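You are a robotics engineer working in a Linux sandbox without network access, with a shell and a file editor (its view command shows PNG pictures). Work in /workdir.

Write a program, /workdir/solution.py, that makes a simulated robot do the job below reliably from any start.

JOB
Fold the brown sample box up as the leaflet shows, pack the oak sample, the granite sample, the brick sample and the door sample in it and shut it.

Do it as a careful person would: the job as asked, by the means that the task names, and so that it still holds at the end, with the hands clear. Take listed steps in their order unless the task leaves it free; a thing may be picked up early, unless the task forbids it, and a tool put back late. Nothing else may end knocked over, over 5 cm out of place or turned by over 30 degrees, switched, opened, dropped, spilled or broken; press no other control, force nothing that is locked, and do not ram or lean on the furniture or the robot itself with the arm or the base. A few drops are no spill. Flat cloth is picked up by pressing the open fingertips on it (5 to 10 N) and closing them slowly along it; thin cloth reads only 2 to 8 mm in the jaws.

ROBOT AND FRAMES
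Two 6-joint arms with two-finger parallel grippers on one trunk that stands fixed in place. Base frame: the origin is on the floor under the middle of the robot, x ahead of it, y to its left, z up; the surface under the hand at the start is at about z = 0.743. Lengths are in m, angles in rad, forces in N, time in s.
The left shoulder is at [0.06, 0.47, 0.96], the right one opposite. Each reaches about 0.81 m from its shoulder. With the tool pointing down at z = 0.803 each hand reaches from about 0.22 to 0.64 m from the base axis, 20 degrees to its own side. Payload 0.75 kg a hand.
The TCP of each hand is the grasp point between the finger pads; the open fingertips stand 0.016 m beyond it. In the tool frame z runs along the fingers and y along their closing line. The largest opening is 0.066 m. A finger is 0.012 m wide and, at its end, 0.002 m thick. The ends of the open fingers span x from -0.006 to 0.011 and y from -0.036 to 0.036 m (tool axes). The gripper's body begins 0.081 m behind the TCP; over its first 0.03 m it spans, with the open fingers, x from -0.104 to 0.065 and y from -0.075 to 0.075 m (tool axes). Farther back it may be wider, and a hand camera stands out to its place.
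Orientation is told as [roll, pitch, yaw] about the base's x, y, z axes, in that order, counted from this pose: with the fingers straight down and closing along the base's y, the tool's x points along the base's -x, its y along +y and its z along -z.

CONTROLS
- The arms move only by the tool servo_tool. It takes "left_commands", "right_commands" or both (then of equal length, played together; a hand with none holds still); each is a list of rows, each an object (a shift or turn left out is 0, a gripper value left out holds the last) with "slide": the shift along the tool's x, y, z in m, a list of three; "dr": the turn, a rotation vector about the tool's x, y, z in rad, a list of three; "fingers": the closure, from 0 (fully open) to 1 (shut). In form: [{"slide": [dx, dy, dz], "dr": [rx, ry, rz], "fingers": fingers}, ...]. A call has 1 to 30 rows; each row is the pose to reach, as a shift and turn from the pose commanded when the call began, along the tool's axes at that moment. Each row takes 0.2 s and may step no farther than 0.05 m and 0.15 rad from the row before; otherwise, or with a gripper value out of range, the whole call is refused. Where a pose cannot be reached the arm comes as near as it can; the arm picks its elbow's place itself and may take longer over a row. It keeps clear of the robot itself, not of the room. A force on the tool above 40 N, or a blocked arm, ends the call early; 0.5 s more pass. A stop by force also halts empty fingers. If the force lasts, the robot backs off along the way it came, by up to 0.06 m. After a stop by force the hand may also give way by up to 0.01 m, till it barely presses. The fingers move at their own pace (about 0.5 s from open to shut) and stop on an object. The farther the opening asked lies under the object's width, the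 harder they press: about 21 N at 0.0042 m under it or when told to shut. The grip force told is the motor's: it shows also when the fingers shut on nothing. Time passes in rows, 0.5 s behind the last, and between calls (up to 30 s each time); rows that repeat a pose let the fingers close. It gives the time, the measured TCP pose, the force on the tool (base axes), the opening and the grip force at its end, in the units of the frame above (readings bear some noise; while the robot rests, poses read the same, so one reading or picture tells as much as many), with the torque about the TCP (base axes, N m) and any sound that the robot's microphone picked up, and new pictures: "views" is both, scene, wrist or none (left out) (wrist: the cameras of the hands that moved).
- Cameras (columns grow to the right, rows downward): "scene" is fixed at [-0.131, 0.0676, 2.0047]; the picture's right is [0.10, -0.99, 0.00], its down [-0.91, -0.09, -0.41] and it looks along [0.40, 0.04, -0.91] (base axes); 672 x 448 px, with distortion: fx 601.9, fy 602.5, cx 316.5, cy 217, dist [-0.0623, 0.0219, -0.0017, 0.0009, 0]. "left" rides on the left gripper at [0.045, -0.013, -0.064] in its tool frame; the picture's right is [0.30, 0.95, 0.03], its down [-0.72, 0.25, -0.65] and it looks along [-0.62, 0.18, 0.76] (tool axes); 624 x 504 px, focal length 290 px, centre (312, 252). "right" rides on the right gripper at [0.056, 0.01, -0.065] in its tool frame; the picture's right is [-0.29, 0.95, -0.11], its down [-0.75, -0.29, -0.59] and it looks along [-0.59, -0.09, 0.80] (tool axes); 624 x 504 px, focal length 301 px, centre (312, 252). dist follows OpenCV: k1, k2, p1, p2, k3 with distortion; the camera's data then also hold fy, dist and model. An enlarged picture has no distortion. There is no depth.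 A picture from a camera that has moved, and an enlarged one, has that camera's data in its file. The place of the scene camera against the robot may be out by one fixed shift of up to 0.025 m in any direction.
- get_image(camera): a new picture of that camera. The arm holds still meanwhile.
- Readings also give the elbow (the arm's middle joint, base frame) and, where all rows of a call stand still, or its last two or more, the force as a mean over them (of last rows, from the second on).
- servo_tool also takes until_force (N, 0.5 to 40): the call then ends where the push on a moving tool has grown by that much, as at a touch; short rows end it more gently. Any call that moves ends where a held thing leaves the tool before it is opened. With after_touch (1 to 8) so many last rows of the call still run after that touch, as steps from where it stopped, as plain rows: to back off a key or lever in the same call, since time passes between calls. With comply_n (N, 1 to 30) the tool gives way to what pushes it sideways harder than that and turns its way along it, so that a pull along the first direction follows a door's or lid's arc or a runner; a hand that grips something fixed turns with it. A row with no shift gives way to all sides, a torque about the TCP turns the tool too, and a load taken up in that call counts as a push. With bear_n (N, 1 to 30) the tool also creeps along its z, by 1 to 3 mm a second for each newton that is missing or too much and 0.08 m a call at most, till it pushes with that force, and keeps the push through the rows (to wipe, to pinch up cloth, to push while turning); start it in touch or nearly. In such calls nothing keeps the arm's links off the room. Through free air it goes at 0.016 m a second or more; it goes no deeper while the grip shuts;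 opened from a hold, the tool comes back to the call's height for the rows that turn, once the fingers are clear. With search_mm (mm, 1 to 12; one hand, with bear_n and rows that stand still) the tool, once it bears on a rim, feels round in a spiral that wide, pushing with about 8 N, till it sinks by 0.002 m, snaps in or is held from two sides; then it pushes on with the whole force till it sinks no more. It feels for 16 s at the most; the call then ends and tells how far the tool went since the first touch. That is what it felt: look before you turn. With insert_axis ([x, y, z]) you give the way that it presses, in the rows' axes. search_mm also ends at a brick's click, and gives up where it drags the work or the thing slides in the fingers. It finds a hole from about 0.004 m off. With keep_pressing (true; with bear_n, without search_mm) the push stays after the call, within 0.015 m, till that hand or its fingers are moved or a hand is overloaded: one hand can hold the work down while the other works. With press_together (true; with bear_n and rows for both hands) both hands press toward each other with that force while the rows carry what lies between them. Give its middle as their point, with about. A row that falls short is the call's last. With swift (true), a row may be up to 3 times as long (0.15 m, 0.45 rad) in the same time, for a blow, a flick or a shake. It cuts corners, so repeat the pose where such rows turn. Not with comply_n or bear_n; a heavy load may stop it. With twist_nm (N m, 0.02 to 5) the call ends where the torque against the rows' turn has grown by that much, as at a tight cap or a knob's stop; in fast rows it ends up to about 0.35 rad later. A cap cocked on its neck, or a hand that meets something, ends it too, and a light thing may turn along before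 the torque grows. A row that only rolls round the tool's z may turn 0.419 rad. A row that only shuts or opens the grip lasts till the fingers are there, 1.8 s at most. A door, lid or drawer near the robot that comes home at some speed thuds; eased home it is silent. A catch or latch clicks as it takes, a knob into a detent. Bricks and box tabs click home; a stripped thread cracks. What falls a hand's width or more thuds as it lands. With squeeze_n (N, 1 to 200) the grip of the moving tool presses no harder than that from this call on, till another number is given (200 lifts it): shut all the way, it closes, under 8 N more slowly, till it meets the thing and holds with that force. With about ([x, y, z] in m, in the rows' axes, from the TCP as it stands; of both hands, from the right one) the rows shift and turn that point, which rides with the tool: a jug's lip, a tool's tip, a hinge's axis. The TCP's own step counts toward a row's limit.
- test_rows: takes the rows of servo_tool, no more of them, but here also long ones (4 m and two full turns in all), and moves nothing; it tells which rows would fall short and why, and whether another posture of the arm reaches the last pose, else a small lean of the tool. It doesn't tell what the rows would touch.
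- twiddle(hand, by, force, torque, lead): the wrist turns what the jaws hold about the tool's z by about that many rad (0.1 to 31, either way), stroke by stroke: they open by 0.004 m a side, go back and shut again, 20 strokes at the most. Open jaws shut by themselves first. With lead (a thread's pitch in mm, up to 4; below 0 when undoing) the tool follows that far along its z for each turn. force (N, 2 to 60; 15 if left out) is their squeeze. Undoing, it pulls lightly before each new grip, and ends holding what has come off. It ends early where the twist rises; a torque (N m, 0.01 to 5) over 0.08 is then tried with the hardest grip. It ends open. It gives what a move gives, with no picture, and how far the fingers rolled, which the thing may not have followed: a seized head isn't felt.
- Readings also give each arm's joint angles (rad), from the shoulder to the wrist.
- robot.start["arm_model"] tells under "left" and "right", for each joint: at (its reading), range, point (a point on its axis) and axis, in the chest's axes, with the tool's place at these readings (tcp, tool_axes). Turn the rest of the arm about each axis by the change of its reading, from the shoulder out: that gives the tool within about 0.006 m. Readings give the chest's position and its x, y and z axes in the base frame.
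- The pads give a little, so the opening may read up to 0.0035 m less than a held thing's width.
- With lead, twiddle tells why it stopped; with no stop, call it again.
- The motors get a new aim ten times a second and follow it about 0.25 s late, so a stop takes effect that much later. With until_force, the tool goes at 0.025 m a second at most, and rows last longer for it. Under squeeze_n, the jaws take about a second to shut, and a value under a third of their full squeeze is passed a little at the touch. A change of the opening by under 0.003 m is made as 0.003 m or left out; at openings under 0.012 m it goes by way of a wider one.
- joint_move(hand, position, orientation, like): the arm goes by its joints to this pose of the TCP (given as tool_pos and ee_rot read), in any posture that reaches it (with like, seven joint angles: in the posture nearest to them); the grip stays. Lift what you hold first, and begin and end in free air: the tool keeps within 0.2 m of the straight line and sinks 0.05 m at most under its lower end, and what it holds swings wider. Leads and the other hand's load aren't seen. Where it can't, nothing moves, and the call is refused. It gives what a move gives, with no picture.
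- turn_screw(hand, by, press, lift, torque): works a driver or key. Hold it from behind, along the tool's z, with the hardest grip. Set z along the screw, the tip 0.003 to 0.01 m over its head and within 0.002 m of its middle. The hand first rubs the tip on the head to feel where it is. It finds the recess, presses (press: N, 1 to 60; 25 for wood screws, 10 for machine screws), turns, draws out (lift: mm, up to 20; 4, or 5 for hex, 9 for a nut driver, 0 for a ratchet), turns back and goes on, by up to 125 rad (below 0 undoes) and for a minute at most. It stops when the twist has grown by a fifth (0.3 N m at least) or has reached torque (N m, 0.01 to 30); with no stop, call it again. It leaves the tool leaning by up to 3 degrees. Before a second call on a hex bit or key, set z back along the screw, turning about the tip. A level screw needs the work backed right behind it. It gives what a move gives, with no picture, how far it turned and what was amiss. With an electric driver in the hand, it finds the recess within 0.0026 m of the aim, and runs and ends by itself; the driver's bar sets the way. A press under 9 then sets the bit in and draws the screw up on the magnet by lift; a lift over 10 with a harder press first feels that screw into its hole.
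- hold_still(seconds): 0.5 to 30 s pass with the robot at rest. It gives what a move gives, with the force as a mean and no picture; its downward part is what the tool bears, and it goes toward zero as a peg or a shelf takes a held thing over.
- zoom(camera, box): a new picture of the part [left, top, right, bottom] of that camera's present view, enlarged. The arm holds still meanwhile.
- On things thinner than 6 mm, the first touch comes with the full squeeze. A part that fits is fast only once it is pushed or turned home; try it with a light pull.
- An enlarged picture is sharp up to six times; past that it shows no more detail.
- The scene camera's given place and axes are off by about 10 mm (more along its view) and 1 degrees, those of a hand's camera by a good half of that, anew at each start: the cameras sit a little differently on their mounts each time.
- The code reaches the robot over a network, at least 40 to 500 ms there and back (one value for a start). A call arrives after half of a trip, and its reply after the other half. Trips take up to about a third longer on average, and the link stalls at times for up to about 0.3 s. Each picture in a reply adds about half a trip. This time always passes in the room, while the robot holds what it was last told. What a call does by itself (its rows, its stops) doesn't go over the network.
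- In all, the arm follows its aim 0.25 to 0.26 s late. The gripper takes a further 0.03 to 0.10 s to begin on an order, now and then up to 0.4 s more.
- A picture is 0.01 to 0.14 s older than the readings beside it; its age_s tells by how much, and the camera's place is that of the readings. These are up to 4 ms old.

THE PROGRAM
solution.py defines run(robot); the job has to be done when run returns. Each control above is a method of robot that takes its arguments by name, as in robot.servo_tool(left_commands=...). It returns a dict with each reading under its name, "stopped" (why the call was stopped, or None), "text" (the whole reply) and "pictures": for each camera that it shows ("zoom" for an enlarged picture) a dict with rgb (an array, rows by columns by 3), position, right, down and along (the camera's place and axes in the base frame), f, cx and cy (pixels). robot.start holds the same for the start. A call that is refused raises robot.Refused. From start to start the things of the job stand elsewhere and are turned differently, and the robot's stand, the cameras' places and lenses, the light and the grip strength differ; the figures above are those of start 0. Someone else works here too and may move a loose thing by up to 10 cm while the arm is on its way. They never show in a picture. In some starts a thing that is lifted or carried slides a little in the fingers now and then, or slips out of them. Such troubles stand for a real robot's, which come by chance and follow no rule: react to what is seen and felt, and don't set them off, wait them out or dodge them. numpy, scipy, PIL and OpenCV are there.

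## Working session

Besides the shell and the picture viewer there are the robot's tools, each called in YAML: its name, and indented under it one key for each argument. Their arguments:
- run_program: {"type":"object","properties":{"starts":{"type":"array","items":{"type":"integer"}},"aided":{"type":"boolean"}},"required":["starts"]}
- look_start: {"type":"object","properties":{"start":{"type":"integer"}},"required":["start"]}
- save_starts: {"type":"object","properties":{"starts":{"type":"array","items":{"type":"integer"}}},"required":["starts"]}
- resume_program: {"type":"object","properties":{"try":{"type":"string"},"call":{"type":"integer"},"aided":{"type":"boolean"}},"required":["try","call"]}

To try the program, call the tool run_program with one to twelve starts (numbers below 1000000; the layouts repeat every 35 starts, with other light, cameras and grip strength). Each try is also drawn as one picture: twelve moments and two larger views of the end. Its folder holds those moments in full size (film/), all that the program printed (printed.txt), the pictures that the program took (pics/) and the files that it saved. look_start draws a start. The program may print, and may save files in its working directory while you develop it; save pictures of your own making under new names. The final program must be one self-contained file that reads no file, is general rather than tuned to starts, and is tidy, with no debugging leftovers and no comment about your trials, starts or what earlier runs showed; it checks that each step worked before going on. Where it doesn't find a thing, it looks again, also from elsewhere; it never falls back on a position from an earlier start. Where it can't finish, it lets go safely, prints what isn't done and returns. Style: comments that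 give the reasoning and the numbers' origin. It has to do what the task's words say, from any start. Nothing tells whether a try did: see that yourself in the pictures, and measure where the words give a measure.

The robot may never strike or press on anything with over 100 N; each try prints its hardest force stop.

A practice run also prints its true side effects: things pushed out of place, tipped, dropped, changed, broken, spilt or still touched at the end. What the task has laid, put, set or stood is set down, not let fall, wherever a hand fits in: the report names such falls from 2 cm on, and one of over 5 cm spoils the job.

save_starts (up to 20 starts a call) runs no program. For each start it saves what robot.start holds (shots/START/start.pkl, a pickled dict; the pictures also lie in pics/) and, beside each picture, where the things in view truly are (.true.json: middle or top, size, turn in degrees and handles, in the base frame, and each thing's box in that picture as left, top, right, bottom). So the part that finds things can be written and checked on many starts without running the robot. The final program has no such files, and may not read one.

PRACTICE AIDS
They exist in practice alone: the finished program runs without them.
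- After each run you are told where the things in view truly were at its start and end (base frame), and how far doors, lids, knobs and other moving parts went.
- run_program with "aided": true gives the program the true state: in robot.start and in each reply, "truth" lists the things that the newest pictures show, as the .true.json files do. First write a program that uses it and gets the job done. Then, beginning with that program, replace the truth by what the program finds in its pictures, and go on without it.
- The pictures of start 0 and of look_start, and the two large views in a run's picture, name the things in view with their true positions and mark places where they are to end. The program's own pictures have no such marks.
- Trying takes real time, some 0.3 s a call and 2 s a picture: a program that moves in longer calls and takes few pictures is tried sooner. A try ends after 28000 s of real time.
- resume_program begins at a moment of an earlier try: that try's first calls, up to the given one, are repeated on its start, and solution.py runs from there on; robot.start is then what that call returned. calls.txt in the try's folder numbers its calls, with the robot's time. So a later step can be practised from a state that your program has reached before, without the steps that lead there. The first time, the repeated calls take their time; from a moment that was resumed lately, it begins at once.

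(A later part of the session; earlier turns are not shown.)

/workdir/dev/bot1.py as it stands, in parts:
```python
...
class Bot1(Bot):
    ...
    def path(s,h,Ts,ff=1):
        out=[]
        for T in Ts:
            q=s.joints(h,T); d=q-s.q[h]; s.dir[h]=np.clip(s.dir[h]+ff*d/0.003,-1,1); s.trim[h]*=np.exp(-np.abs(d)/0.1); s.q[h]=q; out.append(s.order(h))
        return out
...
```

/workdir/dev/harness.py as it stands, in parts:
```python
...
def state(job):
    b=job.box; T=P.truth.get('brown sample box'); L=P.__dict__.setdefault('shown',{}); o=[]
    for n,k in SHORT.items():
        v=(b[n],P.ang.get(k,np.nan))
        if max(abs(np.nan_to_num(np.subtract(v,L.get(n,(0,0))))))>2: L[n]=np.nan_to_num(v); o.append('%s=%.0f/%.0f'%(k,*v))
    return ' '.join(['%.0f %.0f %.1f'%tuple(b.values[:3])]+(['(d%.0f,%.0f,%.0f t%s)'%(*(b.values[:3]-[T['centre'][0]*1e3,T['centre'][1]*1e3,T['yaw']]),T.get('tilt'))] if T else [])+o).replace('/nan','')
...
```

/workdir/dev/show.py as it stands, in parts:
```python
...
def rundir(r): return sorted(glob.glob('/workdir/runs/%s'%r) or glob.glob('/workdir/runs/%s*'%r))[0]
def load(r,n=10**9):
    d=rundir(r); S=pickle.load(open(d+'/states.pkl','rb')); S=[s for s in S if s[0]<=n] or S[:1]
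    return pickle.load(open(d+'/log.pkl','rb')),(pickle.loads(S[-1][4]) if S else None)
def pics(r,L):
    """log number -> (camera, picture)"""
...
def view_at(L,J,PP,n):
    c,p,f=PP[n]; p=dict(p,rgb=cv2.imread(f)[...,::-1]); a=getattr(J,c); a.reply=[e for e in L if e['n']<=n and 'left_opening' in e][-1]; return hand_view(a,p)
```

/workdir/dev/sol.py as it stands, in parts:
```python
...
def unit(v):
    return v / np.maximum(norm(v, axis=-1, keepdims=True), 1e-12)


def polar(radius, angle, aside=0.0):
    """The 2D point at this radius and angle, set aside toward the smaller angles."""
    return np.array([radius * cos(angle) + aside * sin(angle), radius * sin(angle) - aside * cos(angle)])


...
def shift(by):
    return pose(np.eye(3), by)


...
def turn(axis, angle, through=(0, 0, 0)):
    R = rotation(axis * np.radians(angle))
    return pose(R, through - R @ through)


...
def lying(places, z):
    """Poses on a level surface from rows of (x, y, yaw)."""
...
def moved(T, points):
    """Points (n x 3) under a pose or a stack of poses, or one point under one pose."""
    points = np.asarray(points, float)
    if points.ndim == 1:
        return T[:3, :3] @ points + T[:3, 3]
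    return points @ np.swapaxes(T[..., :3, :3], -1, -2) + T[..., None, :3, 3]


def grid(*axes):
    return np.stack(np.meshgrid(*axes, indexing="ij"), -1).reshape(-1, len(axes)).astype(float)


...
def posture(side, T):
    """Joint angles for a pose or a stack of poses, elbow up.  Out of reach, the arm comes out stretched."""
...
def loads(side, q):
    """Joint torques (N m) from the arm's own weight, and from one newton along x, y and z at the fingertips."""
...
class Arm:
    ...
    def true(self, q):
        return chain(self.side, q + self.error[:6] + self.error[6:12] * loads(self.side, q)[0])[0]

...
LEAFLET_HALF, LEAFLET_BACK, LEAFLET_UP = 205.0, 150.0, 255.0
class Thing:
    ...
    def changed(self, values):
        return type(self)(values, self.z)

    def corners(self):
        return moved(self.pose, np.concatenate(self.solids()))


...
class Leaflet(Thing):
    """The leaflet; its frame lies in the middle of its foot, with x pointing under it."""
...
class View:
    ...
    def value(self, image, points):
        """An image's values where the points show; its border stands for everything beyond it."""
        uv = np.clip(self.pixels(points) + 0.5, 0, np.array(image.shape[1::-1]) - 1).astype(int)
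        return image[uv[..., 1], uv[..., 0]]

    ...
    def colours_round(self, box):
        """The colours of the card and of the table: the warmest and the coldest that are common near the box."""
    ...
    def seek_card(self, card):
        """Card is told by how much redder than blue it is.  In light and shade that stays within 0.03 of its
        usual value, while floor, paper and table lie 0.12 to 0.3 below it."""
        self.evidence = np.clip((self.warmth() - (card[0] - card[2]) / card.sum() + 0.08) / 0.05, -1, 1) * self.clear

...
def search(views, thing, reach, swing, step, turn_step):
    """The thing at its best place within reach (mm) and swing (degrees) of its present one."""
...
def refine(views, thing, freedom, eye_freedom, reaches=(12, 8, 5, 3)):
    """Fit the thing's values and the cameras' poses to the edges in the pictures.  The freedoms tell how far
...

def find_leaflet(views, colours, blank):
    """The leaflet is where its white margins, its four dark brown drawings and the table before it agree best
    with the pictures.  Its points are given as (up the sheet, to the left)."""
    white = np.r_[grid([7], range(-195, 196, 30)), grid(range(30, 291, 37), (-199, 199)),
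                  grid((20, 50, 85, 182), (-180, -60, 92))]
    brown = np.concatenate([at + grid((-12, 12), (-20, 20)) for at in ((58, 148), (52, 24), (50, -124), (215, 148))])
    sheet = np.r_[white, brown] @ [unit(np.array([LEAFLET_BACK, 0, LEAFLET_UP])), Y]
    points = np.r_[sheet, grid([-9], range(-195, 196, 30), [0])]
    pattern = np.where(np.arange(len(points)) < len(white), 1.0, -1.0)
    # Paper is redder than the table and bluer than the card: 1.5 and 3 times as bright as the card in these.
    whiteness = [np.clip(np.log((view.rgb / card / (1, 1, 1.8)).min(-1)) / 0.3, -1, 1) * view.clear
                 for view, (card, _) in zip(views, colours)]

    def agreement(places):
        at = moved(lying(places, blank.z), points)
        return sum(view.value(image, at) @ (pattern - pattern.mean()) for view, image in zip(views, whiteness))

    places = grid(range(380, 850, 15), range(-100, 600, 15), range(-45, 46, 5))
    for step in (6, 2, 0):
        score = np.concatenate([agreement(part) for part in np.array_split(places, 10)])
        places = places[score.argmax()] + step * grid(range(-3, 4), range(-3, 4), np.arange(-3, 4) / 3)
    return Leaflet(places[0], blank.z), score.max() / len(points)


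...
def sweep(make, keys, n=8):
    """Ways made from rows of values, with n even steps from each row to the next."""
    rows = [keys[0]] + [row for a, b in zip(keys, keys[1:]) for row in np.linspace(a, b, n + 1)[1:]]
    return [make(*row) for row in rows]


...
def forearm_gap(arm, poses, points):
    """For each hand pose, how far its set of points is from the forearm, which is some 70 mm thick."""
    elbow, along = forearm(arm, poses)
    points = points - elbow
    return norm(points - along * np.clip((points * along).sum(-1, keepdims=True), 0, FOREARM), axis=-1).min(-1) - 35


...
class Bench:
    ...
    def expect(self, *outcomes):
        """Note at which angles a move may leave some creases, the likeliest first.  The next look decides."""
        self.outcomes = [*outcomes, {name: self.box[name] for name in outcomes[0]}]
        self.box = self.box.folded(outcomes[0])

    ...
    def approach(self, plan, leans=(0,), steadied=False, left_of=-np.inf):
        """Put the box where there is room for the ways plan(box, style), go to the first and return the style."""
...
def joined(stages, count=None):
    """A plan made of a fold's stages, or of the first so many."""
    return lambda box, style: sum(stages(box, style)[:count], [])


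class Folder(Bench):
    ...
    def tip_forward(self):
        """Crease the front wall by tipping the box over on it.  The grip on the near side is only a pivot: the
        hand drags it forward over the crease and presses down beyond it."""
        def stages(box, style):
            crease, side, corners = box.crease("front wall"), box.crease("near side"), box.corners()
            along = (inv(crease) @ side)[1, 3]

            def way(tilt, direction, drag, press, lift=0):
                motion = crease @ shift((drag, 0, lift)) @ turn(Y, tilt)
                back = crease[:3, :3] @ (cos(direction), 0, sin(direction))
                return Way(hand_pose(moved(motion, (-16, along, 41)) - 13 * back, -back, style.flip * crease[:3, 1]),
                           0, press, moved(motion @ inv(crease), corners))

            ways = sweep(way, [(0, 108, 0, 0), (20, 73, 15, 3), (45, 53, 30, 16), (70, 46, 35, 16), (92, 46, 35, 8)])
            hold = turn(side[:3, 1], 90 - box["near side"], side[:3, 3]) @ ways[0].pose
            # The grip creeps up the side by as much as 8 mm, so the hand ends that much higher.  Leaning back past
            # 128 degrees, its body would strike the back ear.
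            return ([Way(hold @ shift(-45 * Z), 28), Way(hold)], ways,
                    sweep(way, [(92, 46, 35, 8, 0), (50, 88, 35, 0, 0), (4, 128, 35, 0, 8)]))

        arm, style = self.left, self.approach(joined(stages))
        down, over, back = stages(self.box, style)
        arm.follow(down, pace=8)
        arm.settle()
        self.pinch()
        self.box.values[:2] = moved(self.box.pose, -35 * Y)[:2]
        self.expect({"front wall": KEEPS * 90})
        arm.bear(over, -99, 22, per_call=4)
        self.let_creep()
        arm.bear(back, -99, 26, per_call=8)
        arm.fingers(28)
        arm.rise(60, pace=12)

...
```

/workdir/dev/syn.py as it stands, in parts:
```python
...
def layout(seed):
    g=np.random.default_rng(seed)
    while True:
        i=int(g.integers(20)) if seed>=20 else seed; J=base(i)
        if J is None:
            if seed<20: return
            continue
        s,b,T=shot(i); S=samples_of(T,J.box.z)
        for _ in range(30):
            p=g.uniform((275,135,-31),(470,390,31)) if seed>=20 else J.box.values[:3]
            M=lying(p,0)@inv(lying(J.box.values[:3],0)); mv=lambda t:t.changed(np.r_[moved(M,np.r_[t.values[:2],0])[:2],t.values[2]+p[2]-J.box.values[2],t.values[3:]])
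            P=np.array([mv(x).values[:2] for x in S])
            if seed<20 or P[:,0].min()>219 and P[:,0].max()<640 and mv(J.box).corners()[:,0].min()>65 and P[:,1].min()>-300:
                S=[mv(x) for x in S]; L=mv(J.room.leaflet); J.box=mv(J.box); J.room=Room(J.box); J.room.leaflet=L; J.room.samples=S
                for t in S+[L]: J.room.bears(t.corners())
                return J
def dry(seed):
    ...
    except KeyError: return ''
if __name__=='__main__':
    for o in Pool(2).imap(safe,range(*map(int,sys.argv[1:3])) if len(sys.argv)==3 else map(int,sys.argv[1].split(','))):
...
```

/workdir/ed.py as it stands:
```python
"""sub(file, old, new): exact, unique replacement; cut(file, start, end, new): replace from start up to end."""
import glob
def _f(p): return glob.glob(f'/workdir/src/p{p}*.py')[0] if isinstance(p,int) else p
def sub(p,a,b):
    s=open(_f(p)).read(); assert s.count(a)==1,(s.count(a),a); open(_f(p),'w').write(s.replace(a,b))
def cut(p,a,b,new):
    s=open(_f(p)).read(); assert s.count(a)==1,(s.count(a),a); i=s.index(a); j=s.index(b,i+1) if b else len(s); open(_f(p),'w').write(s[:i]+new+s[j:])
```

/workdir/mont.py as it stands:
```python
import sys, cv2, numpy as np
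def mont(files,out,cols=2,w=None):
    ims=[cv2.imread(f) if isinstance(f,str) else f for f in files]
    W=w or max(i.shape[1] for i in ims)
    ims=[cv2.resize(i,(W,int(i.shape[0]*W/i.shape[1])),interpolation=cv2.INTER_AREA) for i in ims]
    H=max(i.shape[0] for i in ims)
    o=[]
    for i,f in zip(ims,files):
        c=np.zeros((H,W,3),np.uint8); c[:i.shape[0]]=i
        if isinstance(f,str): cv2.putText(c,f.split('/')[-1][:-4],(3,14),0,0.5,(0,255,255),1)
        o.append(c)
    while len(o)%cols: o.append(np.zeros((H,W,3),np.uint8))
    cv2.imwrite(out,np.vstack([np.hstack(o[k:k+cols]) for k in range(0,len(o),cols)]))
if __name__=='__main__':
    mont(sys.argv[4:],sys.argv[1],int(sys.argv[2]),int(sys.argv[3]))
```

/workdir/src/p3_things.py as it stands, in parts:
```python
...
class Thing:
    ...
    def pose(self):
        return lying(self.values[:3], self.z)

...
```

View /workdir/tmp/o.png

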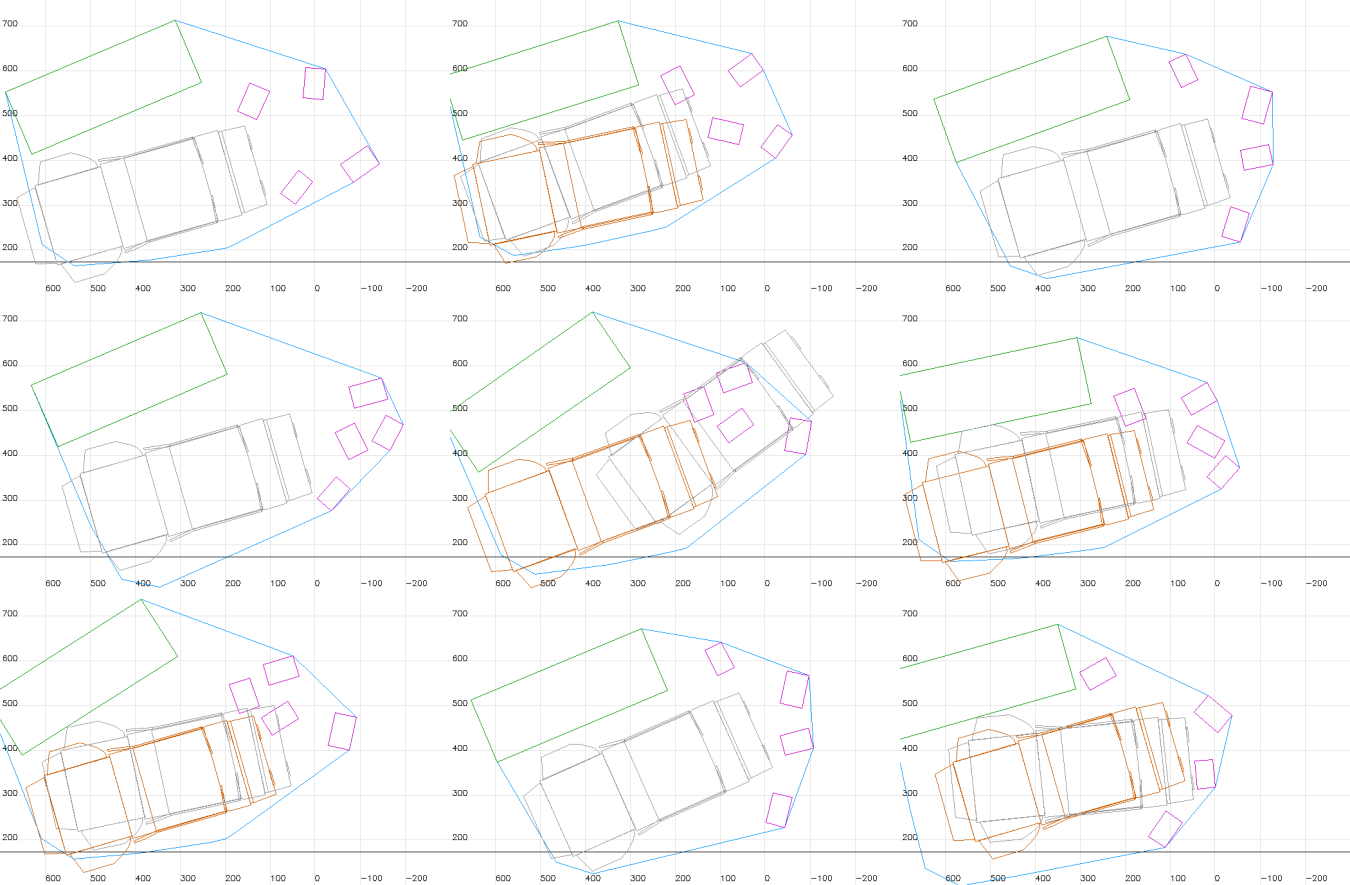

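```bash
cd /workdir; grep -n "PLATFORM_\|LEAFLET_" src/p3_things.py src/p4_vision.py | head -5; cp dev/d.py dev/tipd.py; cat > dev/d.py <<'E'
from syn import *
for i in list(range(20))+[27,38,42,46,73,75,81,84,88]:
    J=layout(i); L=J.room.leaflet; e=moved(L.pose,[(0,210,0),(0,-210,0)])[:,:2]
    print(i,J.box.values[:3].round(),'leaf',L.values.round(),'rel',moved(inv(J.box.pose),L.pose[:3,3])[:2].round(),round(L.values[2]-J.box.values[2]),'x@480 %.0f'%np.interp(480,e[::-1,1],e[::-1,0]),'ytop %.0f'%e[0,1])
E
./py dev/d.py
```

```text
src/p3_things.py:51:LEAFLET_HALF, LEAFLET_BACK, LEAFLET_UP = 205.0, 150.0, 255.0
src/p3_things.py:117:        return [np.array([(x, y, z) for x, z in ((0, 0), (LEAFLET_BACK, LEAFLET_UP))
src/p3_things.py:118:                          for y in (-LEAFLET_HALF, LEAFLET_HALF)])]
src/p4_vision.py:7:PLATFORM_FRONT, PLATFORM_TOP, PLATFORM_UNDER = 173.0, 837.0, 785.0
src/p4_vision.py:52:        reach = (PLATFORM_TOP - self.eye[2, 3]) / np.minimum(rays[..., 2], -1e-3)
0 [339. 187.  25.] leaf [558. 348.  16.] rel [266.  55.] -8 x@480 519 ytop 550
1 [469. 161. -18.] leaf [656. 195. -12.] rel [168.  89.] 5 x@480 701 ytop 400
2 [336. 258.  30.] leaf [618. 196.  -5.] rel [ 212. -196.] -35 x@480 636 ytop 405
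3 [361. 282. -16.] leaf [579. 299.  -9.] rel [206.  76.] 6 x@480 609 ytop 506
4 [409. 201. -10.] leaf [609. 262.   4.] rel [186.  96.] 15 x@480 593 ytop 471
5 [278. 369.  14.] leaf [481. 506.  16.] rel [231.  82.] 1 x@480 488 ytop 708
6 [389. 203.  12.] leaf [575. 226.  11.] rel [187. -15.] 0 x@480 534 ytop 432
7 [435. 312.   8.] leaf [667. 322.  -7.] rel [231. -21.] -15 x@480 686 ytop 530
8 [358. 209. -26.] leaf [624. 312.  -2.] rel [193. 210.] 24 x@480 631 ytop 522
9 [378. 168.  11.] leaf [601. 161.   4.] rel [217. -51.] -7 x@480 585 ytop 370
10 [418. 293.   9.] leaf [579. 446.   8.] rel [184. 124.] -1 x@480 574 ytop 654
11 [404. 141.   0.] leaf [691. 256. -13.] rel [288. 113.] -13 x@480 738 ytop 461
12 [368. 392.  14.] leaf [511. 521.  13.] rel [170.  89.] -1 x@480 521 ytop 725
13 [396. 283. -18.] leaf [627. 341.   6.] rel [203. 125.] 23 x@480 613 ytop 550
14 [439. 252. -31.] leaf [716. 206.  -4.] rel [261. 102.] 27 x@480 729 ytop 416
15 [466. 223.   1.] leaf [697. 184. -17.] rel [230. -44.] -18 x@480 758 ytop 385
16 [359. 254.  22.] leaf [547. 410.  16.] rel [233.  72.] -7 x@480 527 ytop 612
17 [350. 181.  24.] leaf [583. 149.   0.] rel [ 199. -125.] -24 x@480 583 ytop 359
18 [294. 172.  -9.] leaf [545. 179.  -8.] rel [246.  46.] 1 x@480 574 ytop 387
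19 [375. 349.   7.] leaf [669. 245.  -7.] rel [ 279. -140.] -14 x@480 696 ytop 453
27 [314. 210.  27.] leaf [525. 381.  19.] rel [266.  55.] -8 x@480 490 ytop 580
38 [324. 319.   8.] leaf [494. 441.  23.] rel [186.  96.] 15 x@480 477 ytop 634
42 [361. 354.  12.] leaf [506. 476.  18.] rel [168.  89.] 5 x@480 505 ytop 676
46 [339. 199.  21.] leaf [465. 382.  20.] rel [184. 124.] -1 x@480 430 ytop 579
73 [334. 203.  30.] leaf [500. 383.  23.] rel [233.  72.] -7 x@480 458 ytop 576
75 [305. 304.  11.] leaf [479. 467.  35.] rel [203. 125.] 23 x@480 470 ytop 640
81 [316. 368.   7.] leaf [472. 476.  12.] rel [168.  89.] 5 x@480 472 ytop 681
84 [319. 322.   9.] leaf [500. 478.  32.] rel [203. 125.] 23 x@480 499 ytop 656
88 [336. 217.  24.] leaf [453. 406.  23.] rel [184. 124.] -1 x@480 422 ytop 600
```

```bash
cd /workdir; for d in runs/078_*; do grep -A14 "tip_forward" $d/log.txt | grep -m1 -B1 "look.* fw=" | sed -E 's/ +/ /g; s/^[0-9]+ [0-9]+s //; s/look.*t[0-9]+\)//; s/ n[0-9]+ .*//' | tr '\n' ' '; grep -A8 "roll_front" $d/log.txt | grep choose | head -1| sed -E 's/ +/ /g; s/^[0-9]+ [0-9]+s //'; done; cat > tmp/e.py <<'E'
from ed import *
sub(8,'''        hand drags it forward over the crease and presses down beyond it."""''','''        hand drags it forward over the crease and presses down beyond it.  The hand cannot lean aside here; where
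        its reach is short, the box is tipped less far by the style's lean."""''')
sub(8,'''            ways = sweep(way, [(0, 108, 0, 0), (20, 73, 15, 3), (45, 53, 30, 16), (70, 46, 35, 16), (92, 46, 35, 8)])
''','''            # At the end the hand's body just clears the side's edge.
            tilt, direction = 92 - style.lean, 46 + style.lean
            ways = sweep(way, [(0, 108, 0, 0), (20, 73, 15, 3), (45, 53, 30, 16), (24 + tilt / 2, direction, 35, 16),
                               (tilt, direction, 35, 8)])
''')
sub(8,"sweep(way, [(92, 46, 35, 8, 0),","sweep(way, [(tilt, direction, 35, 8, 0),")
sub(8,"        arm, style = self.left, self.approach(joined(stages))\n","        arm, style = self.left, self.approach(joined(stages), (0, 16))\n")
sub(8,'''self.expect({"front wall": KEEPS * 90})''','''self.expect({"front wall": KEEPS * (90 - style.lean)})''')
sub('dev/tipd.py',"J.room.samples=[]; p,_,l=tip(J); J=state(seed); print(seed,J.box.values[:3].round(),p.round(),round(l))","J.room.samples=[]; p,s,l=tip(J); J=state(seed); print(seed,J.box.values[:3].round(),p.round(),s.lean,round(l),'with samples',round(tip(state(seed))[2]))")
E
PYTHONPATH=. python3 tmp/e.py; ./py dev/tipd.py
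```

```text
choose [379. 396. 9.] 0 1 lee 3  fw=49/50 rs=81/84 ls=87/86 choose [383. 363. 10.] 0 -1 lee 7
choose [499. 258. -17.] 0 1 lee 4  fw=51/50 rs=82/84 ls=88/86 choose [500. 300. -16.] 0 -1 lee 17
choose [409. 279. -8.] 0 -1 lee 17  fw=45/45 rs=84/84 choose [395. 260. -16.] 0 -1 lee 17
choose [410. 420. -7.] 0 1 lee 14  fw=49/50 rs=84/84 choose [409. 386. -7.] 0 -1 lee 40
choose [426. 299. 0.] 0 -1 lee 14  fw=45/46 rs=82/83 choose [425. 360. -8.] 0 -1 lee 20
choose [397. 338. -0.] 0 1 lee 10  fw=48/49 rs=82/84 choose [399. 303. -0.] -8 -1 lee 15
choose [422. 258. -7.] 0 -1 lee 14  fw=45/46 rs=83/84 choose [395. 260. -16.] 0 -1 lee 16
in_place 0.79  fw=45/45 rs=84/84 choose [380. 260. -16.] 0 -1 lee 19
choose [473. 296. -24.] 0 1 lee 20  fw=50/50 rs=82/83 choose [461. 265. -24.] 0 -1 lee 29
choose [440. 280. -8.] 0 1 lee 16  fw=50/50 rs=82/83 choose [410. 280. -8.] 0 -1 lee 19
choose [364. 395. 8.] 0 1 lee -1  fw=50/50 rs=82/84 ls=88/86 choose [367. 360. 8.] 0 -1 lee 7
46 [350. 180.  16.] [350. 180.  16.] 16 -33 with samples -33
73 [350. 220.  16.] [364. 196.  10.] 16 -25 with samples -27
75 [326. 320.  20.] [372. 212.  12.] 16 -27 with samples -60
81 [320. 348.  14.] [372. 276.  12.] 0 -11 with samples -45
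38 [335. 320.  16.] [376. 204.  10.] 16 -23 with samples -42
42 [361. 348.  12.] [407. 336.  20.] 0 -7 with samples -15
84 [335. 300.  16.] [391. 216.  10.] 16 -21 with samples -40
88 [365. 200.  24.] [365. 200.  24.] 16 -34 with samples -34
5 [365. 280.  16.] [361. 252.   6.] 0 -6 with samples -7
```

```bash
cd /workdir; cat > dev/d.py <<'E'
from tipd import *
np.set_printoptions(precision=0)
def getplan(J):
    got=[]
    def ap(plan,*a,**k): got.append(plan); raise Setback
    J.approach=ap
    try: J.tip_forward()
    except Setback: return got[0]
def why(J,p,st):
    plan=getplan(J); R=J.room; arm=J.left
    b=J.box.changed(np.r_[p,J.box.values[3:]]); W=plan(b,st); W=[W[k] for k in sorted(set(np.linspace(0,len(W)-1,13).round().astype(int)))]; T=np.array([w.pose for w in W]); q=posture(arm.side,T)-arm.error[:6]; jl=150*np.minimum(q-EASY_LOW,EASY_HIGH-q)
    f=lambda a:' '.join('%3d'%min(x,99) for x in a)
    print(p,st,'stand %.0f'%(R.gap(b.corners()).min()-8)); print(' joint',f(jl.min(1)),jl.argmin(1)); print(' hand ',f(R.gap(moved(T,HAND_OUTLINE)).min(1)-10)); print(' lift ',f([R.gap(w.box).min()-8 if w.box is not None else 99 for w in W])); print(' fore ',f([forearm_gap(arm,w.pose[None],w.box[None])[0] if w.box is not None else 99 for w in W]))
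if __name__=='__main__':
    why(state(38),(376,204,10),Style(16,1)); why(state(5),(361,252,6),Style(16,1)); why(state(5),(361,252,6),Style(0,1))
E
./py dev/d.py; cp dev/d.py dev/why.py
```

```text
(376, 204, 10) Style(lean=16, flip=1) stand -11
 joint  41  61  75  38   3  -3   4   0  -4  27  57  46  15 [4 4 1 1 1 1 1 1 1 1 1 4 4]
 hand   42  26  19   7   1  -1  -6 -10 -14  -9  -4   6  11
 lift   99 -12 -12  -3   3   0  -8 -13 -14 -11  -2   0   4
 fore   99  99  99  99  86  46   6  -6 -17  -4  70  93  99
(361, 252, 6) Style(lean=16, flip=1) stand -5
 joint  42  54  98  67  42  38  43  40  37  58  82  41  37 [4 4 1 1 1 1 1 1 1 1 1 4 4]
 hand   29  11  11   0  -1  -4  -9 -13 -17 -12  -7   3   8
 lift   99  -3  -1  12  11  10   8   9   9   9   8   7 -24
 fore   99  99  99  99  99  99  55  21  -2  38  81  93  99
(361, 252, 6) Style(lean=0, flip=1) stand -5
 joint  42  54  98  67  42  24   5   0  -5  36  79  41  37 [4 4 1 1 1 1 1 1 1 1 1 4 4]
 hand   29  11  11   0  -1  -4 -11 -17 -15 -17  -7   3   8
 lift   99  -3  -1  12  11  10   9  10  10   9   8   7 -24
 fore   99  99  99  99  99  88  20  -5  -5  -2  78  93  99
```

```bash
cd /workdir; cat > tmp/e.py <<'E'
from ed import *
sub('dev/syn.py',"            p=g.uniform((275,135,-31),(470,390,31)) if seed>=20 else J.box.values[:3]\n","""            p=g.uniform((275,135,-31),(470,390,31)) if seed>=20 else J.box.values[:3]
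            if seed>=100:
                L=J.room.leaflet; a=g.uniform(3,17); own=moved(inv(L.pose),np.zeros(3))
                N=turn(Z,a)@shift((g.choice([632,601,599,525,626,602,608,623,613,611,635,616,615,659,700,613,639,583,515,634])+g.uniform(-10,10),-own[1]+g.uniform(-100,100),0))@inv(L.pose)@J.box.pose
                p=np.r_[N[:2,3],J.box.values[2]-L.values[2]+a]
                if p[0]<270 or not 130<p[1]<400: continue
""")
E
PYTHONPATH=. python3 tmp/e.py; export OMP_NUM_THREADS=1 OPENBLAS_NUM_THREADS=1; time ./py dev/syn.py 100 160
```

```text
101 [309. 237.   8.] pry_ns -9; bendns -8; tip_ -15!!
106 [371. 316.  18.] tip_ -3
112 [306. 393.  10.] T; tip_ -8
Still running in the background as job /tmp/bash_jobs.1000/e19acab5af03 (pid 15569).
```

```bash
cd /workdir; sleep 500; cat /tmp/bash_jobs.1000/e19acab5af03/stdout; cat build.py; sed -n 1,25p src/p1_geometry.py
```

```text
101 [309. 237.   8.] pry_ns -9; bendns -8; tip_ -15!!
106 [371. 316.  18.] tip_ -3
112 [306. 393.  10.] T; tip_ -8
114 [287. 297.  -1.] pry_ns -15!!; bendns -8; tip_ -9
116 [295. 184.  -5.] pry_ns -15!!; bendns -13!!; tip_ -33!!; pry_nw -2; bendnw -3
import glob,sys
open('/workdir/dev/sol.py','w').write('\n\n'.join(open(f).read() for f in sorted(glob.glob('/workdir/src/p*.py'))))
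"""Fold the brown mailer box, pack the four samples in it and shut it.

The left hand does all the folding, in the leaflet's order, and packs; the right hand steadies the box and brings
over the samples that lie beyond the left one's reach.  Before each step the box is measured anew, by fitting a
hinged model of it to pictures of the hand camera, and is slid to where the arm has room for that step.  After
each step it is measured again, and the step is repeated if it has not worked.

Lengths are in mm and forces in N.  Joint angles are in rad, all other angles in degrees.  A pose is a 4 x 4
matrix; a hand's pose is that of the middle between its fingertips.
"""
import re
from collections import namedtuple
from contextlib import suppress
from functools import partial
from itertools import product, repeat
from types import SimpleNamespace

import cv2
import numpy as np
from numpy.linalg import inv, norm
from scipy import ndimage
from scipy.optimize import least_squares
from scipy.spatial.distance import cdist
from scipy.spatial.transform import Rotation
```

```bash
cd /workdir; ps aux | grep syn.py | awk '{print $3,$4,$8,$10}' | tr '\n' ';'; cat /tmp/bash_jobs.1000/e19acab5af03/stderr | tail -3; cat /tmp/bash_jobs.1000/e19acab5af03/stdout | tail -n +6; python3 - <<'E'
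import json
for i in (2,5,12,18):
  for c in ('left','right','scene'):
    for o in json.load(open(f'/workdir/shots/{i}/pics/000_{c}.true.json'))['things']:
        if 'leaflet' in o['name']: print(i,{k:v for k,v in o.items() if k in('name','centre','size','yaw','tilt')})
E
```

```text
0.0 0.1 S 0:00;0.0 2.3 Sl 0:00;98.6 5.9 R 28:09;98.5 3.8 R 28:06;0.0 0.0 S 0:00;2 {'name': 'leaflet', 'centre': [0.712, 0.176, 0.882], 'size': [0.42, 0.193, 0.265], 'yaw': -95.0, 'tilt': 0}
2 {'name': 'leaflet', 'centre': [0.712, 0.176, 0.882], 'size': [0.42, 0.193, 0.265], 'yaw': -95.0, 'tilt': 0}
2 {'name': 'leaflet', 'centre': [0.712, 0.176, 0.882], 'size': [0.42, 0.193, 0.265], 'yaw': -95.0, 'tilt': 0}
5 {'name': 'leaflet', 'centre': [0.599, 0.392, 0.872], 'size': [0.42, 0.193, 0.265], 'yaw': -74.0, 'tilt': 0}
5 {'name': 'leaflet', 'centre': [0.599, 0.392, 0.872], 'size': [0.42, 0.193, 0.265], 'yaw': -74.0, 'tilt': 0}
5 {'name': 'leaflet', 'centre': [0.599, 0.392, 0.872], 'size': [0.42, 0.193, 0.265], 'yaw': -74.0, 'tilt': 0}
12 {'name': 'leaflet', 'centre': [0.613, 0.527, 0.863], 'size': [0.42, 0.193, 0.265], 'yaw': -79.0, 'tilt': 0}
12 {'name': 'leaflet', 'centre': [0.613, 0.527, 0.863], 'size': [0.42, 0.193, 0.265], 'yaw': -79.0, 'tilt': 0}
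12 {'name': 'leaflet', 'centre': [0.613, 0.527, 0.863], 'size': [0.42, 0.193, 0.265], 'yaw': -79.0, 'tilt': 0}
18 {'name': 'leaflet', 'centre': [0.635, 0.166, 0.876], 'size': [0.42, 0.193, 0.265], 'yaw': -96.0, 'tilt': 0}
18 {'name': 'leaflet', 'centre': [0.635, 0.166, 0.876], 'size': [0.42, 0.193, 0.265], 'yaw': -96.0, 'tilt': 0}
18 {'name': 'leaflet', 'centre': [0.635, 0.166, 0.876], 'size': [0.42, 0.193, 0.265], 'yaw': -96.0, 'tilt': 0}
```

```bash
cd /workdir; kill -- -$(cat /tmp/bash_jobs.1000/e19acab5af03/pid); ls runs/078_start40; grep -h leaflet runs/07*_start{5,40,12}/log.txt; cat > dev/d.py <<'E'
from show import *
for d in sorted(glob.glob('/workdir/runs/07[4-8]_start*')):
    L=pickle.load(open(d+'/log.pkl','rb')); S=pickle.load(open(d+'/states.pkl','rb'))
    if not S: continue
    lf=pickle.loads(S[-1][4]).room.leaflet; o=[]; last=None
    for e in L:
        for t in e.get('truth') or []:
            if t['name']=='leaflet':
                c=np.array(t['centre'])*1e3
                if last is None or norm(c-last)>8: o.append('%d:%d,%d,%d'%(e['n'],*(moved(inv(lf.pose),c)[:2]-(96,0)),t['yaw']+90-lf.values[2])); last=c
    print(d.split('/')[-1].replace('_start',':'),*o,end=' | ')
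E
./py dev/d.py
```

```text
calls.txt
film
film.png
log.pkl
log.txt
meas.pkl
pics
printed.txt
solution.py
states.pkl
51 141s   leaflet [519. 365.  15.] 2.7
51 140s   leaflet [519. 367.  15.] 2.7
58 163s   leaflet [519. 365.  16.] 2.7
57 151s   leaflet [481. 506.  16.] 2.4
50 142s   leaflet [513. 521.  14.] 5.6
50 144s   leaflet [511. 523.  13.] 5.8
56 163s   leaflet [511. 521.  13.] 6.3
074:0 7:-8,0,0 | 074:1 13:2,3,1 | 074:10 13:4,-8,0 | 074:12 1:2,-18,-3 | 074:14 15:6,-4,0 | 074:15 21:-10,-7,0 | 074:5 1:-11,5,1 | 074:7 21:1,-13,-1 | 075:0 7:-8,0,0 | 075:1 13:2,3,1 | 075:10 13:3,-3,0 | 075:12 1:4,-19,-2 | 075:15 21:-8,-7,0 | 075:16 7:0,-9,0 | 075:18 1:-6,-10,1 | 075:5 1:-12,3,1 | 076:15 21:-7,-7,0 | 076:2 1:-4,-13,0 | 076:3 11:-5,2,0 | 076:4 13:0,-4,-1 | 076:6 13:0,1,1 | 076:8 13:-1,-10,-1 | 077:10 13:5,-6,0 | 077:11 175:3,-14,-1 | 077:12 1:4,-17,-2 | 077:13 13:1,-1,1 | 077:14 15:6,-4,0 | 077:15 21:-10,-6,0 | 077:17 21:-13,-9,-1 | 077:18 1:-5,0,2 | 077:19 229:0,-7,0 | 077:5 1:-11,4,0 | 077:7 21:1,-12,0 | 077:9 21:-7,-2,0 | 078:35 7:-9,1,0 | 078:36 13:0,1,0 | 078:37 21:0,-11,0 | 078:38 1:-3,2,0 | 078:39 12:2,-3,0 | 078:40 1:-13,-141,0 88:16,-127,7 98:39,-110,1 | 078:41 13:0,1,1 | 078:42 21:3,-9,0 | 078:43 15:-6,-149,0 | 078:49 16:6,-3,0 | 078:50 22:-5,-8,0 | 078:51 7:0,-9,0 | 
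```

```bash
cd /workdir; ls dev; cat > dev/leaf.py <<'E'
"""leaf.py: replay surveys up to find_leaflet and keep its arguments"""
from show import *
import sol, os
from multiprocessing import Pool
class Got(Exception): pass
def args(d):
    r=d.split('/')[-1]; f=f'/workdir/tmp/leaf_{r}.pkl'
    if os.path.exists(f): return pickle.load(open(f,'rb'))
    L=pickle.load(open(d+'/log.pkl','rb')); S=[s for s in pickle.load(open(d+'/states.pkl','rb')) if s[3]==1]
    if not S: return
    J=pickle.loads(S[0][4]); PP=pics(r,L); views=[]; scenes=[]
    for n in sorted(PP):
        if n>S[0][0]: break
        c,p,fn=PP[n]
        if c=='scene':
            p=dict(p,rgb=cv2.imread(fn)[...,::-1]); J.robot=SimpleNamespace(get_image=lambda camera:{'pictures':{'scene':p}}); scenes.append(J.scene(*scenes))
        else: views.append(view_at(L,J,PP,n))
    scene=scenes[-1]; scene.seek_card(scene.colours_round(J.box)[0])
    seen = search([scene], search([scene], J.box, 80, 6, 8, 2), 10, 3, 4, 1)
    fit = refine([scene], seen, np.r_[20, 20, 5, seen.values[3:]], (8, 0.012)); scene.eye = J.box.pose @ inv(fit.thing.pose) @ fit.eyes[0]
    views.append(scene); colours=[v.colours_round(J.box) for v in views]
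    t=next(t for e in L for t in e.get('truth') or [] if t['name']=='leaflet'); a=t['yaw']+90
    true=Leaflet([*(np.array(t['centre'][:2])*1e3-polar(94,a)),a],J.box.z)
    for v in views: v.rgb=v.rgb.astype(np.uint8); v.clear=v.clear.astype(np.uint8); v.evidence=None
    out=(views,colours,J.box,true); pickle.dump(out,open(f,'wb')); return out
def get(r):
    v,c,b,t=args(rundir(r))
    for x in v: x.rgb=np.maximum(x.rgb,1).astype(np.float32); x.clear=x.clear.astype(np.float32)
    return v,c,b,t
if __name__=='__main__':
    ims=[]
    for r in ('078_start40','078_start43','078_start35'):
        views,colours,b,t=get(r); f=find_leaflet(views,colours,b); print(r,f[0].values,f[1],t.values)
        P=moved(t.pose,grid(range(330,-1,-2),range(330,-331,-2))@[unit(np.array([LEAFLET_BACK,0,LEAFLET_UP])),Y])
        R=[(v.value(v.rgb,P)*v.value(v.clear,P)[:,None]).reshape(166,-1,3) for v in views]
        best=sorted(range(len(R)-1),key=lambda k:-(R[k]>0).sum())[:3]+[-1]
        ims+=[np.clip(R[k][...,::-1],0,255).astype(np.uint8) for k in best]
    mont(ims,'/workdir/tmp/o.png',4)
E
./py dev/leaf.py
```

```text
__pycache__
bot0.py
bot1.py
box.py
c.py
d.py
dry.py
f.py
fake.py
harness.py
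kin.py
l.py
m.py
map.py
me.py
pk.py
plan.py
prim.py
r.py
show.py
sol.py
syn.py
t.py
tipd.py
tray.py
vis0.py
why.py
wrap.py
078_start40 [485. 484.  13.] 2.0812350398109136 [508.6 366.1  16. ]
078_start43 [618. 278.  -1.] 2.781001354507669 [613.1 163.9  -3. ]
078_start35 [556.  354.   16.3] 4.5916466979602255 [549.6 348.1  16. ]
```

View /workdir/tmp/o.png

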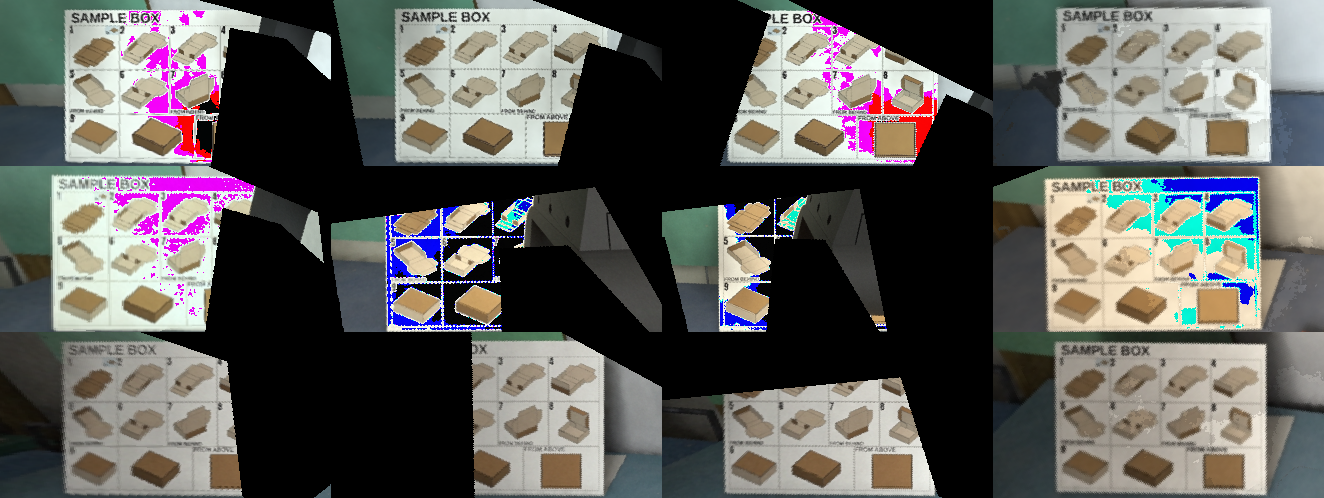

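```bash
cd /workdir; rm tmp/leaf_*; sed -i 's/v.rgb=v.rgb.astype(np.uint8)/v.rgb=np.clip(v.rgb,0,255).astype(np.uint8)/' dev/leaf.py; sed -n 10,48p src/p4_vision.py; df -h /workdir | tail -1; cat > tmp/e.py <<'E'
from ed import *
cut(5,"    pattern = np.where(np.arange(len(points))","    places = grid(range(380, 850",'''    pattern = np.arange(len(points)) < len(white)

    def agreement(places):
        # However the pictures are exposed, paper is by far the brightest in blue, so that is correlated.
        at, total = moved(lying(places, z), points), 0
        for view in views:
            seen, blue = view.value(view.clear, at), view.value(view.rgb[..., 2], at)
            count = seen.sum(1, keepdims=True) + 1e-6
            a, b = (seen * (x - (seen * x).sum(1, keepdims=True) / count) for x in (blue, pattern))
            total += count[:, 0] * ((a * b).sum(1) / (norm(a, axis=1) * norm(b, axis=1) + 50)) ** 3
        return total

''')
sub(5,"def find_leaflet(views, colours, blank):","def find_leaflet(views, z):")
sub(5,"Leaflet(places[0], blank.z)","Leaflet(places[0], z)")
E
PYTHONPATH=. python3 tmp/e.py; cat > dev/d.py <<'E'
from leaf import *
import inspect
src=inspect.getsource(find_leaflet).replace("        places = places[score.argmax()]","        if step==6: far=score[norm(places[:,:2]-T.values[:2],axis=1)>70].max()/score.max()\n        places = places[score.argmax()]").replace("score.max() / len(points)","score.max() / len(points),far").replace("views, z)","views, z,T)")
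exec(src)
def one(r):
    try: views,colours,b,t=get(r)
    except Exception as e: return r+' -'
    t0=time.process_time(); f,s,far=find_leaflet(views,b.z,t); os.remove(f'/workdir/tmp/leaf_{r}.pkl')
    return '%s %d,%d,%d s%.1f f%.2f %.0fs'%(r[9:],*moved(inv(t.pose),f.pose[:3,3])[:2],f.values[2]-t.values[2],s,far,time.process_time()-t0)
R={d.split('_')[-1]:d.split('/')[-1] for d in sorted(glob.glob('/workdir/runs/07[4-8]_start*'))}
for o in Pool(2).imap(one,list(R.values())[::-1]): print(o,end=' | ',flush=True)
E
export OMP_NUM_THREADS=1 OPENBLAS_NUM_THREADS=1; ./py dev/d.py
```

```text
class View:
    """A picture and where it was taken.  `evidence` tells for each pixel whether it shows the thing sought (1),
    something else (-1) or nothing of use (0)."""

    def __init__(self, picture, eye):
        self.lens = {key: value for key, value in picture.items() if key != "rgb"}
        self.eye = eye
        # The added 6 grey levels keep the colour of nearly black pixels from being noise.
        self.rgb = cv2.GaussianBlur(np.asarray(picture["rgb"], np.float32), (0, 0), 0.7) + 6
        self.clear = np.pad(np.ones(np.subtract(self.rgb.shape[:2], 4), np.float32), 2)
        self.evidence = np.zeros_like(self.clear)

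    def pixels(self, points):
        P = (points - self.eye[:3, 3]) @ self.eye[:3, :3]
        x, y = (P[..., k] / np.maximum(P[..., 2], 3) for k in (0, 1))
        if self.lens.get("dist") is not None:
            k1, k2, p1, p2, k3 = self.lens["dist"]
            r = np.minimum(x * x + y * y, 2)
            gain = 1 + r * (k1 + r * (k2 + r * k3))
            x, y = x * gain + 2 * p1 * x * y + p2 * (r + 2 * x * x), y * gain + p1 * (r + 2 * y * y) + 2 * p2 * x * y
        f = self.lens["f"]
        return np.stack([self.lens["cx"] + f * x, self.lens["cy"] + self.lens.get("fy", f) * y], -1) - 0.5

    def value(self, image, points):
        """An image's values where the points show; its border stands for everything beyond it."""
        uv = np.clip(self.pixels(points) + 0.5, 0, np.array(image.shape[1::-1]) - 1).astype(int)
        return image[uv[..., 1], uv[..., 0]]

    def covered_by(self, solid):
        return cv2.fillConvexPoly(np.zeros_like(self.clear), cv2.convexHull(self.pixels(solid).astype(np.int32)), 1)

    def hide(self, solid):
        self.clear *= 1 - self.covered_by(solid)

    def rays(self):
        """The direction in which each pixel looks, distortion aside."""
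        rows, columns = np.indices(self.clear.shape) + 0.5
        return np.dstack([columns - self.lens["cx"], rows - self.lens["cy"],
                          np.full(rows.shape, self.lens["f"])]) @ self.eye[:3, :3].T
/dev/vda        252G  6.5G   75G   8% /
51 -1,5,0 s5.5 f0.38 2s | 50 4,6,0 s8.9 f0.49 5s | 49 -8,4,0 s3.5 f0.47 3s | 43 -1,15,1 s2.9 f0.58 3s | 42 -5,8,0 s5.5 f0.40 3s | 41 0,0,-1 s5.3 f0.36 2s | 40 5,-2,0 s4.3 f0.48 2s | 39 -3,4,0 s4.8 f0.56 3s | 38 0,0,-1 s4.2 f0.37 2s | 37 -1,11,0 s4.0 f0.48 2s | 36 -3,-2,0 s4.5 f0.68 3s | 35 7,-4,0 s4.4 f0.51 2s | 9 1,-1,0 s4.7 f0.57 2s | 19 -8,9,0 s2.6 f0.39 2s | 17 4,11,1 s4.5 f0.45 2s | 13 -3,1,-1 s4.4 f0.51 2s | 11 -3,11,1 s3.9 f0.42 2s | 8 -1,8,1 s4.0 f0.64 2s | 6 0,0,-1 s5.0 f0.47 2s | 4 -3,4,0 s5.4 f0.64 3s | 3 2,0,-1 s4.5 f0.36 2s | 2 -1,11,0 s4.5 f0.36 3s | 18 5,3,-1 s3.8 f0.43 2s | 16 0,9,0 s4.6 f0.43 2s | 7 -4,11,0 s5.0 f0.42 2s | 5 7,2,0 s4.6 f0.49 3s | 15 6,6,0 s4.5 f0.48 3s | 14 -6,4,0 s3.1 f0.51 3s | 12 -7,11,1 s5.3 f0.43 3s | 10 -5,5,0 s5.2 f0.60 3s | 1 -4,-1,-1 s3.9 f0.56 3s | 0 5,2,0 s4.2 f0.40 2s | 
```

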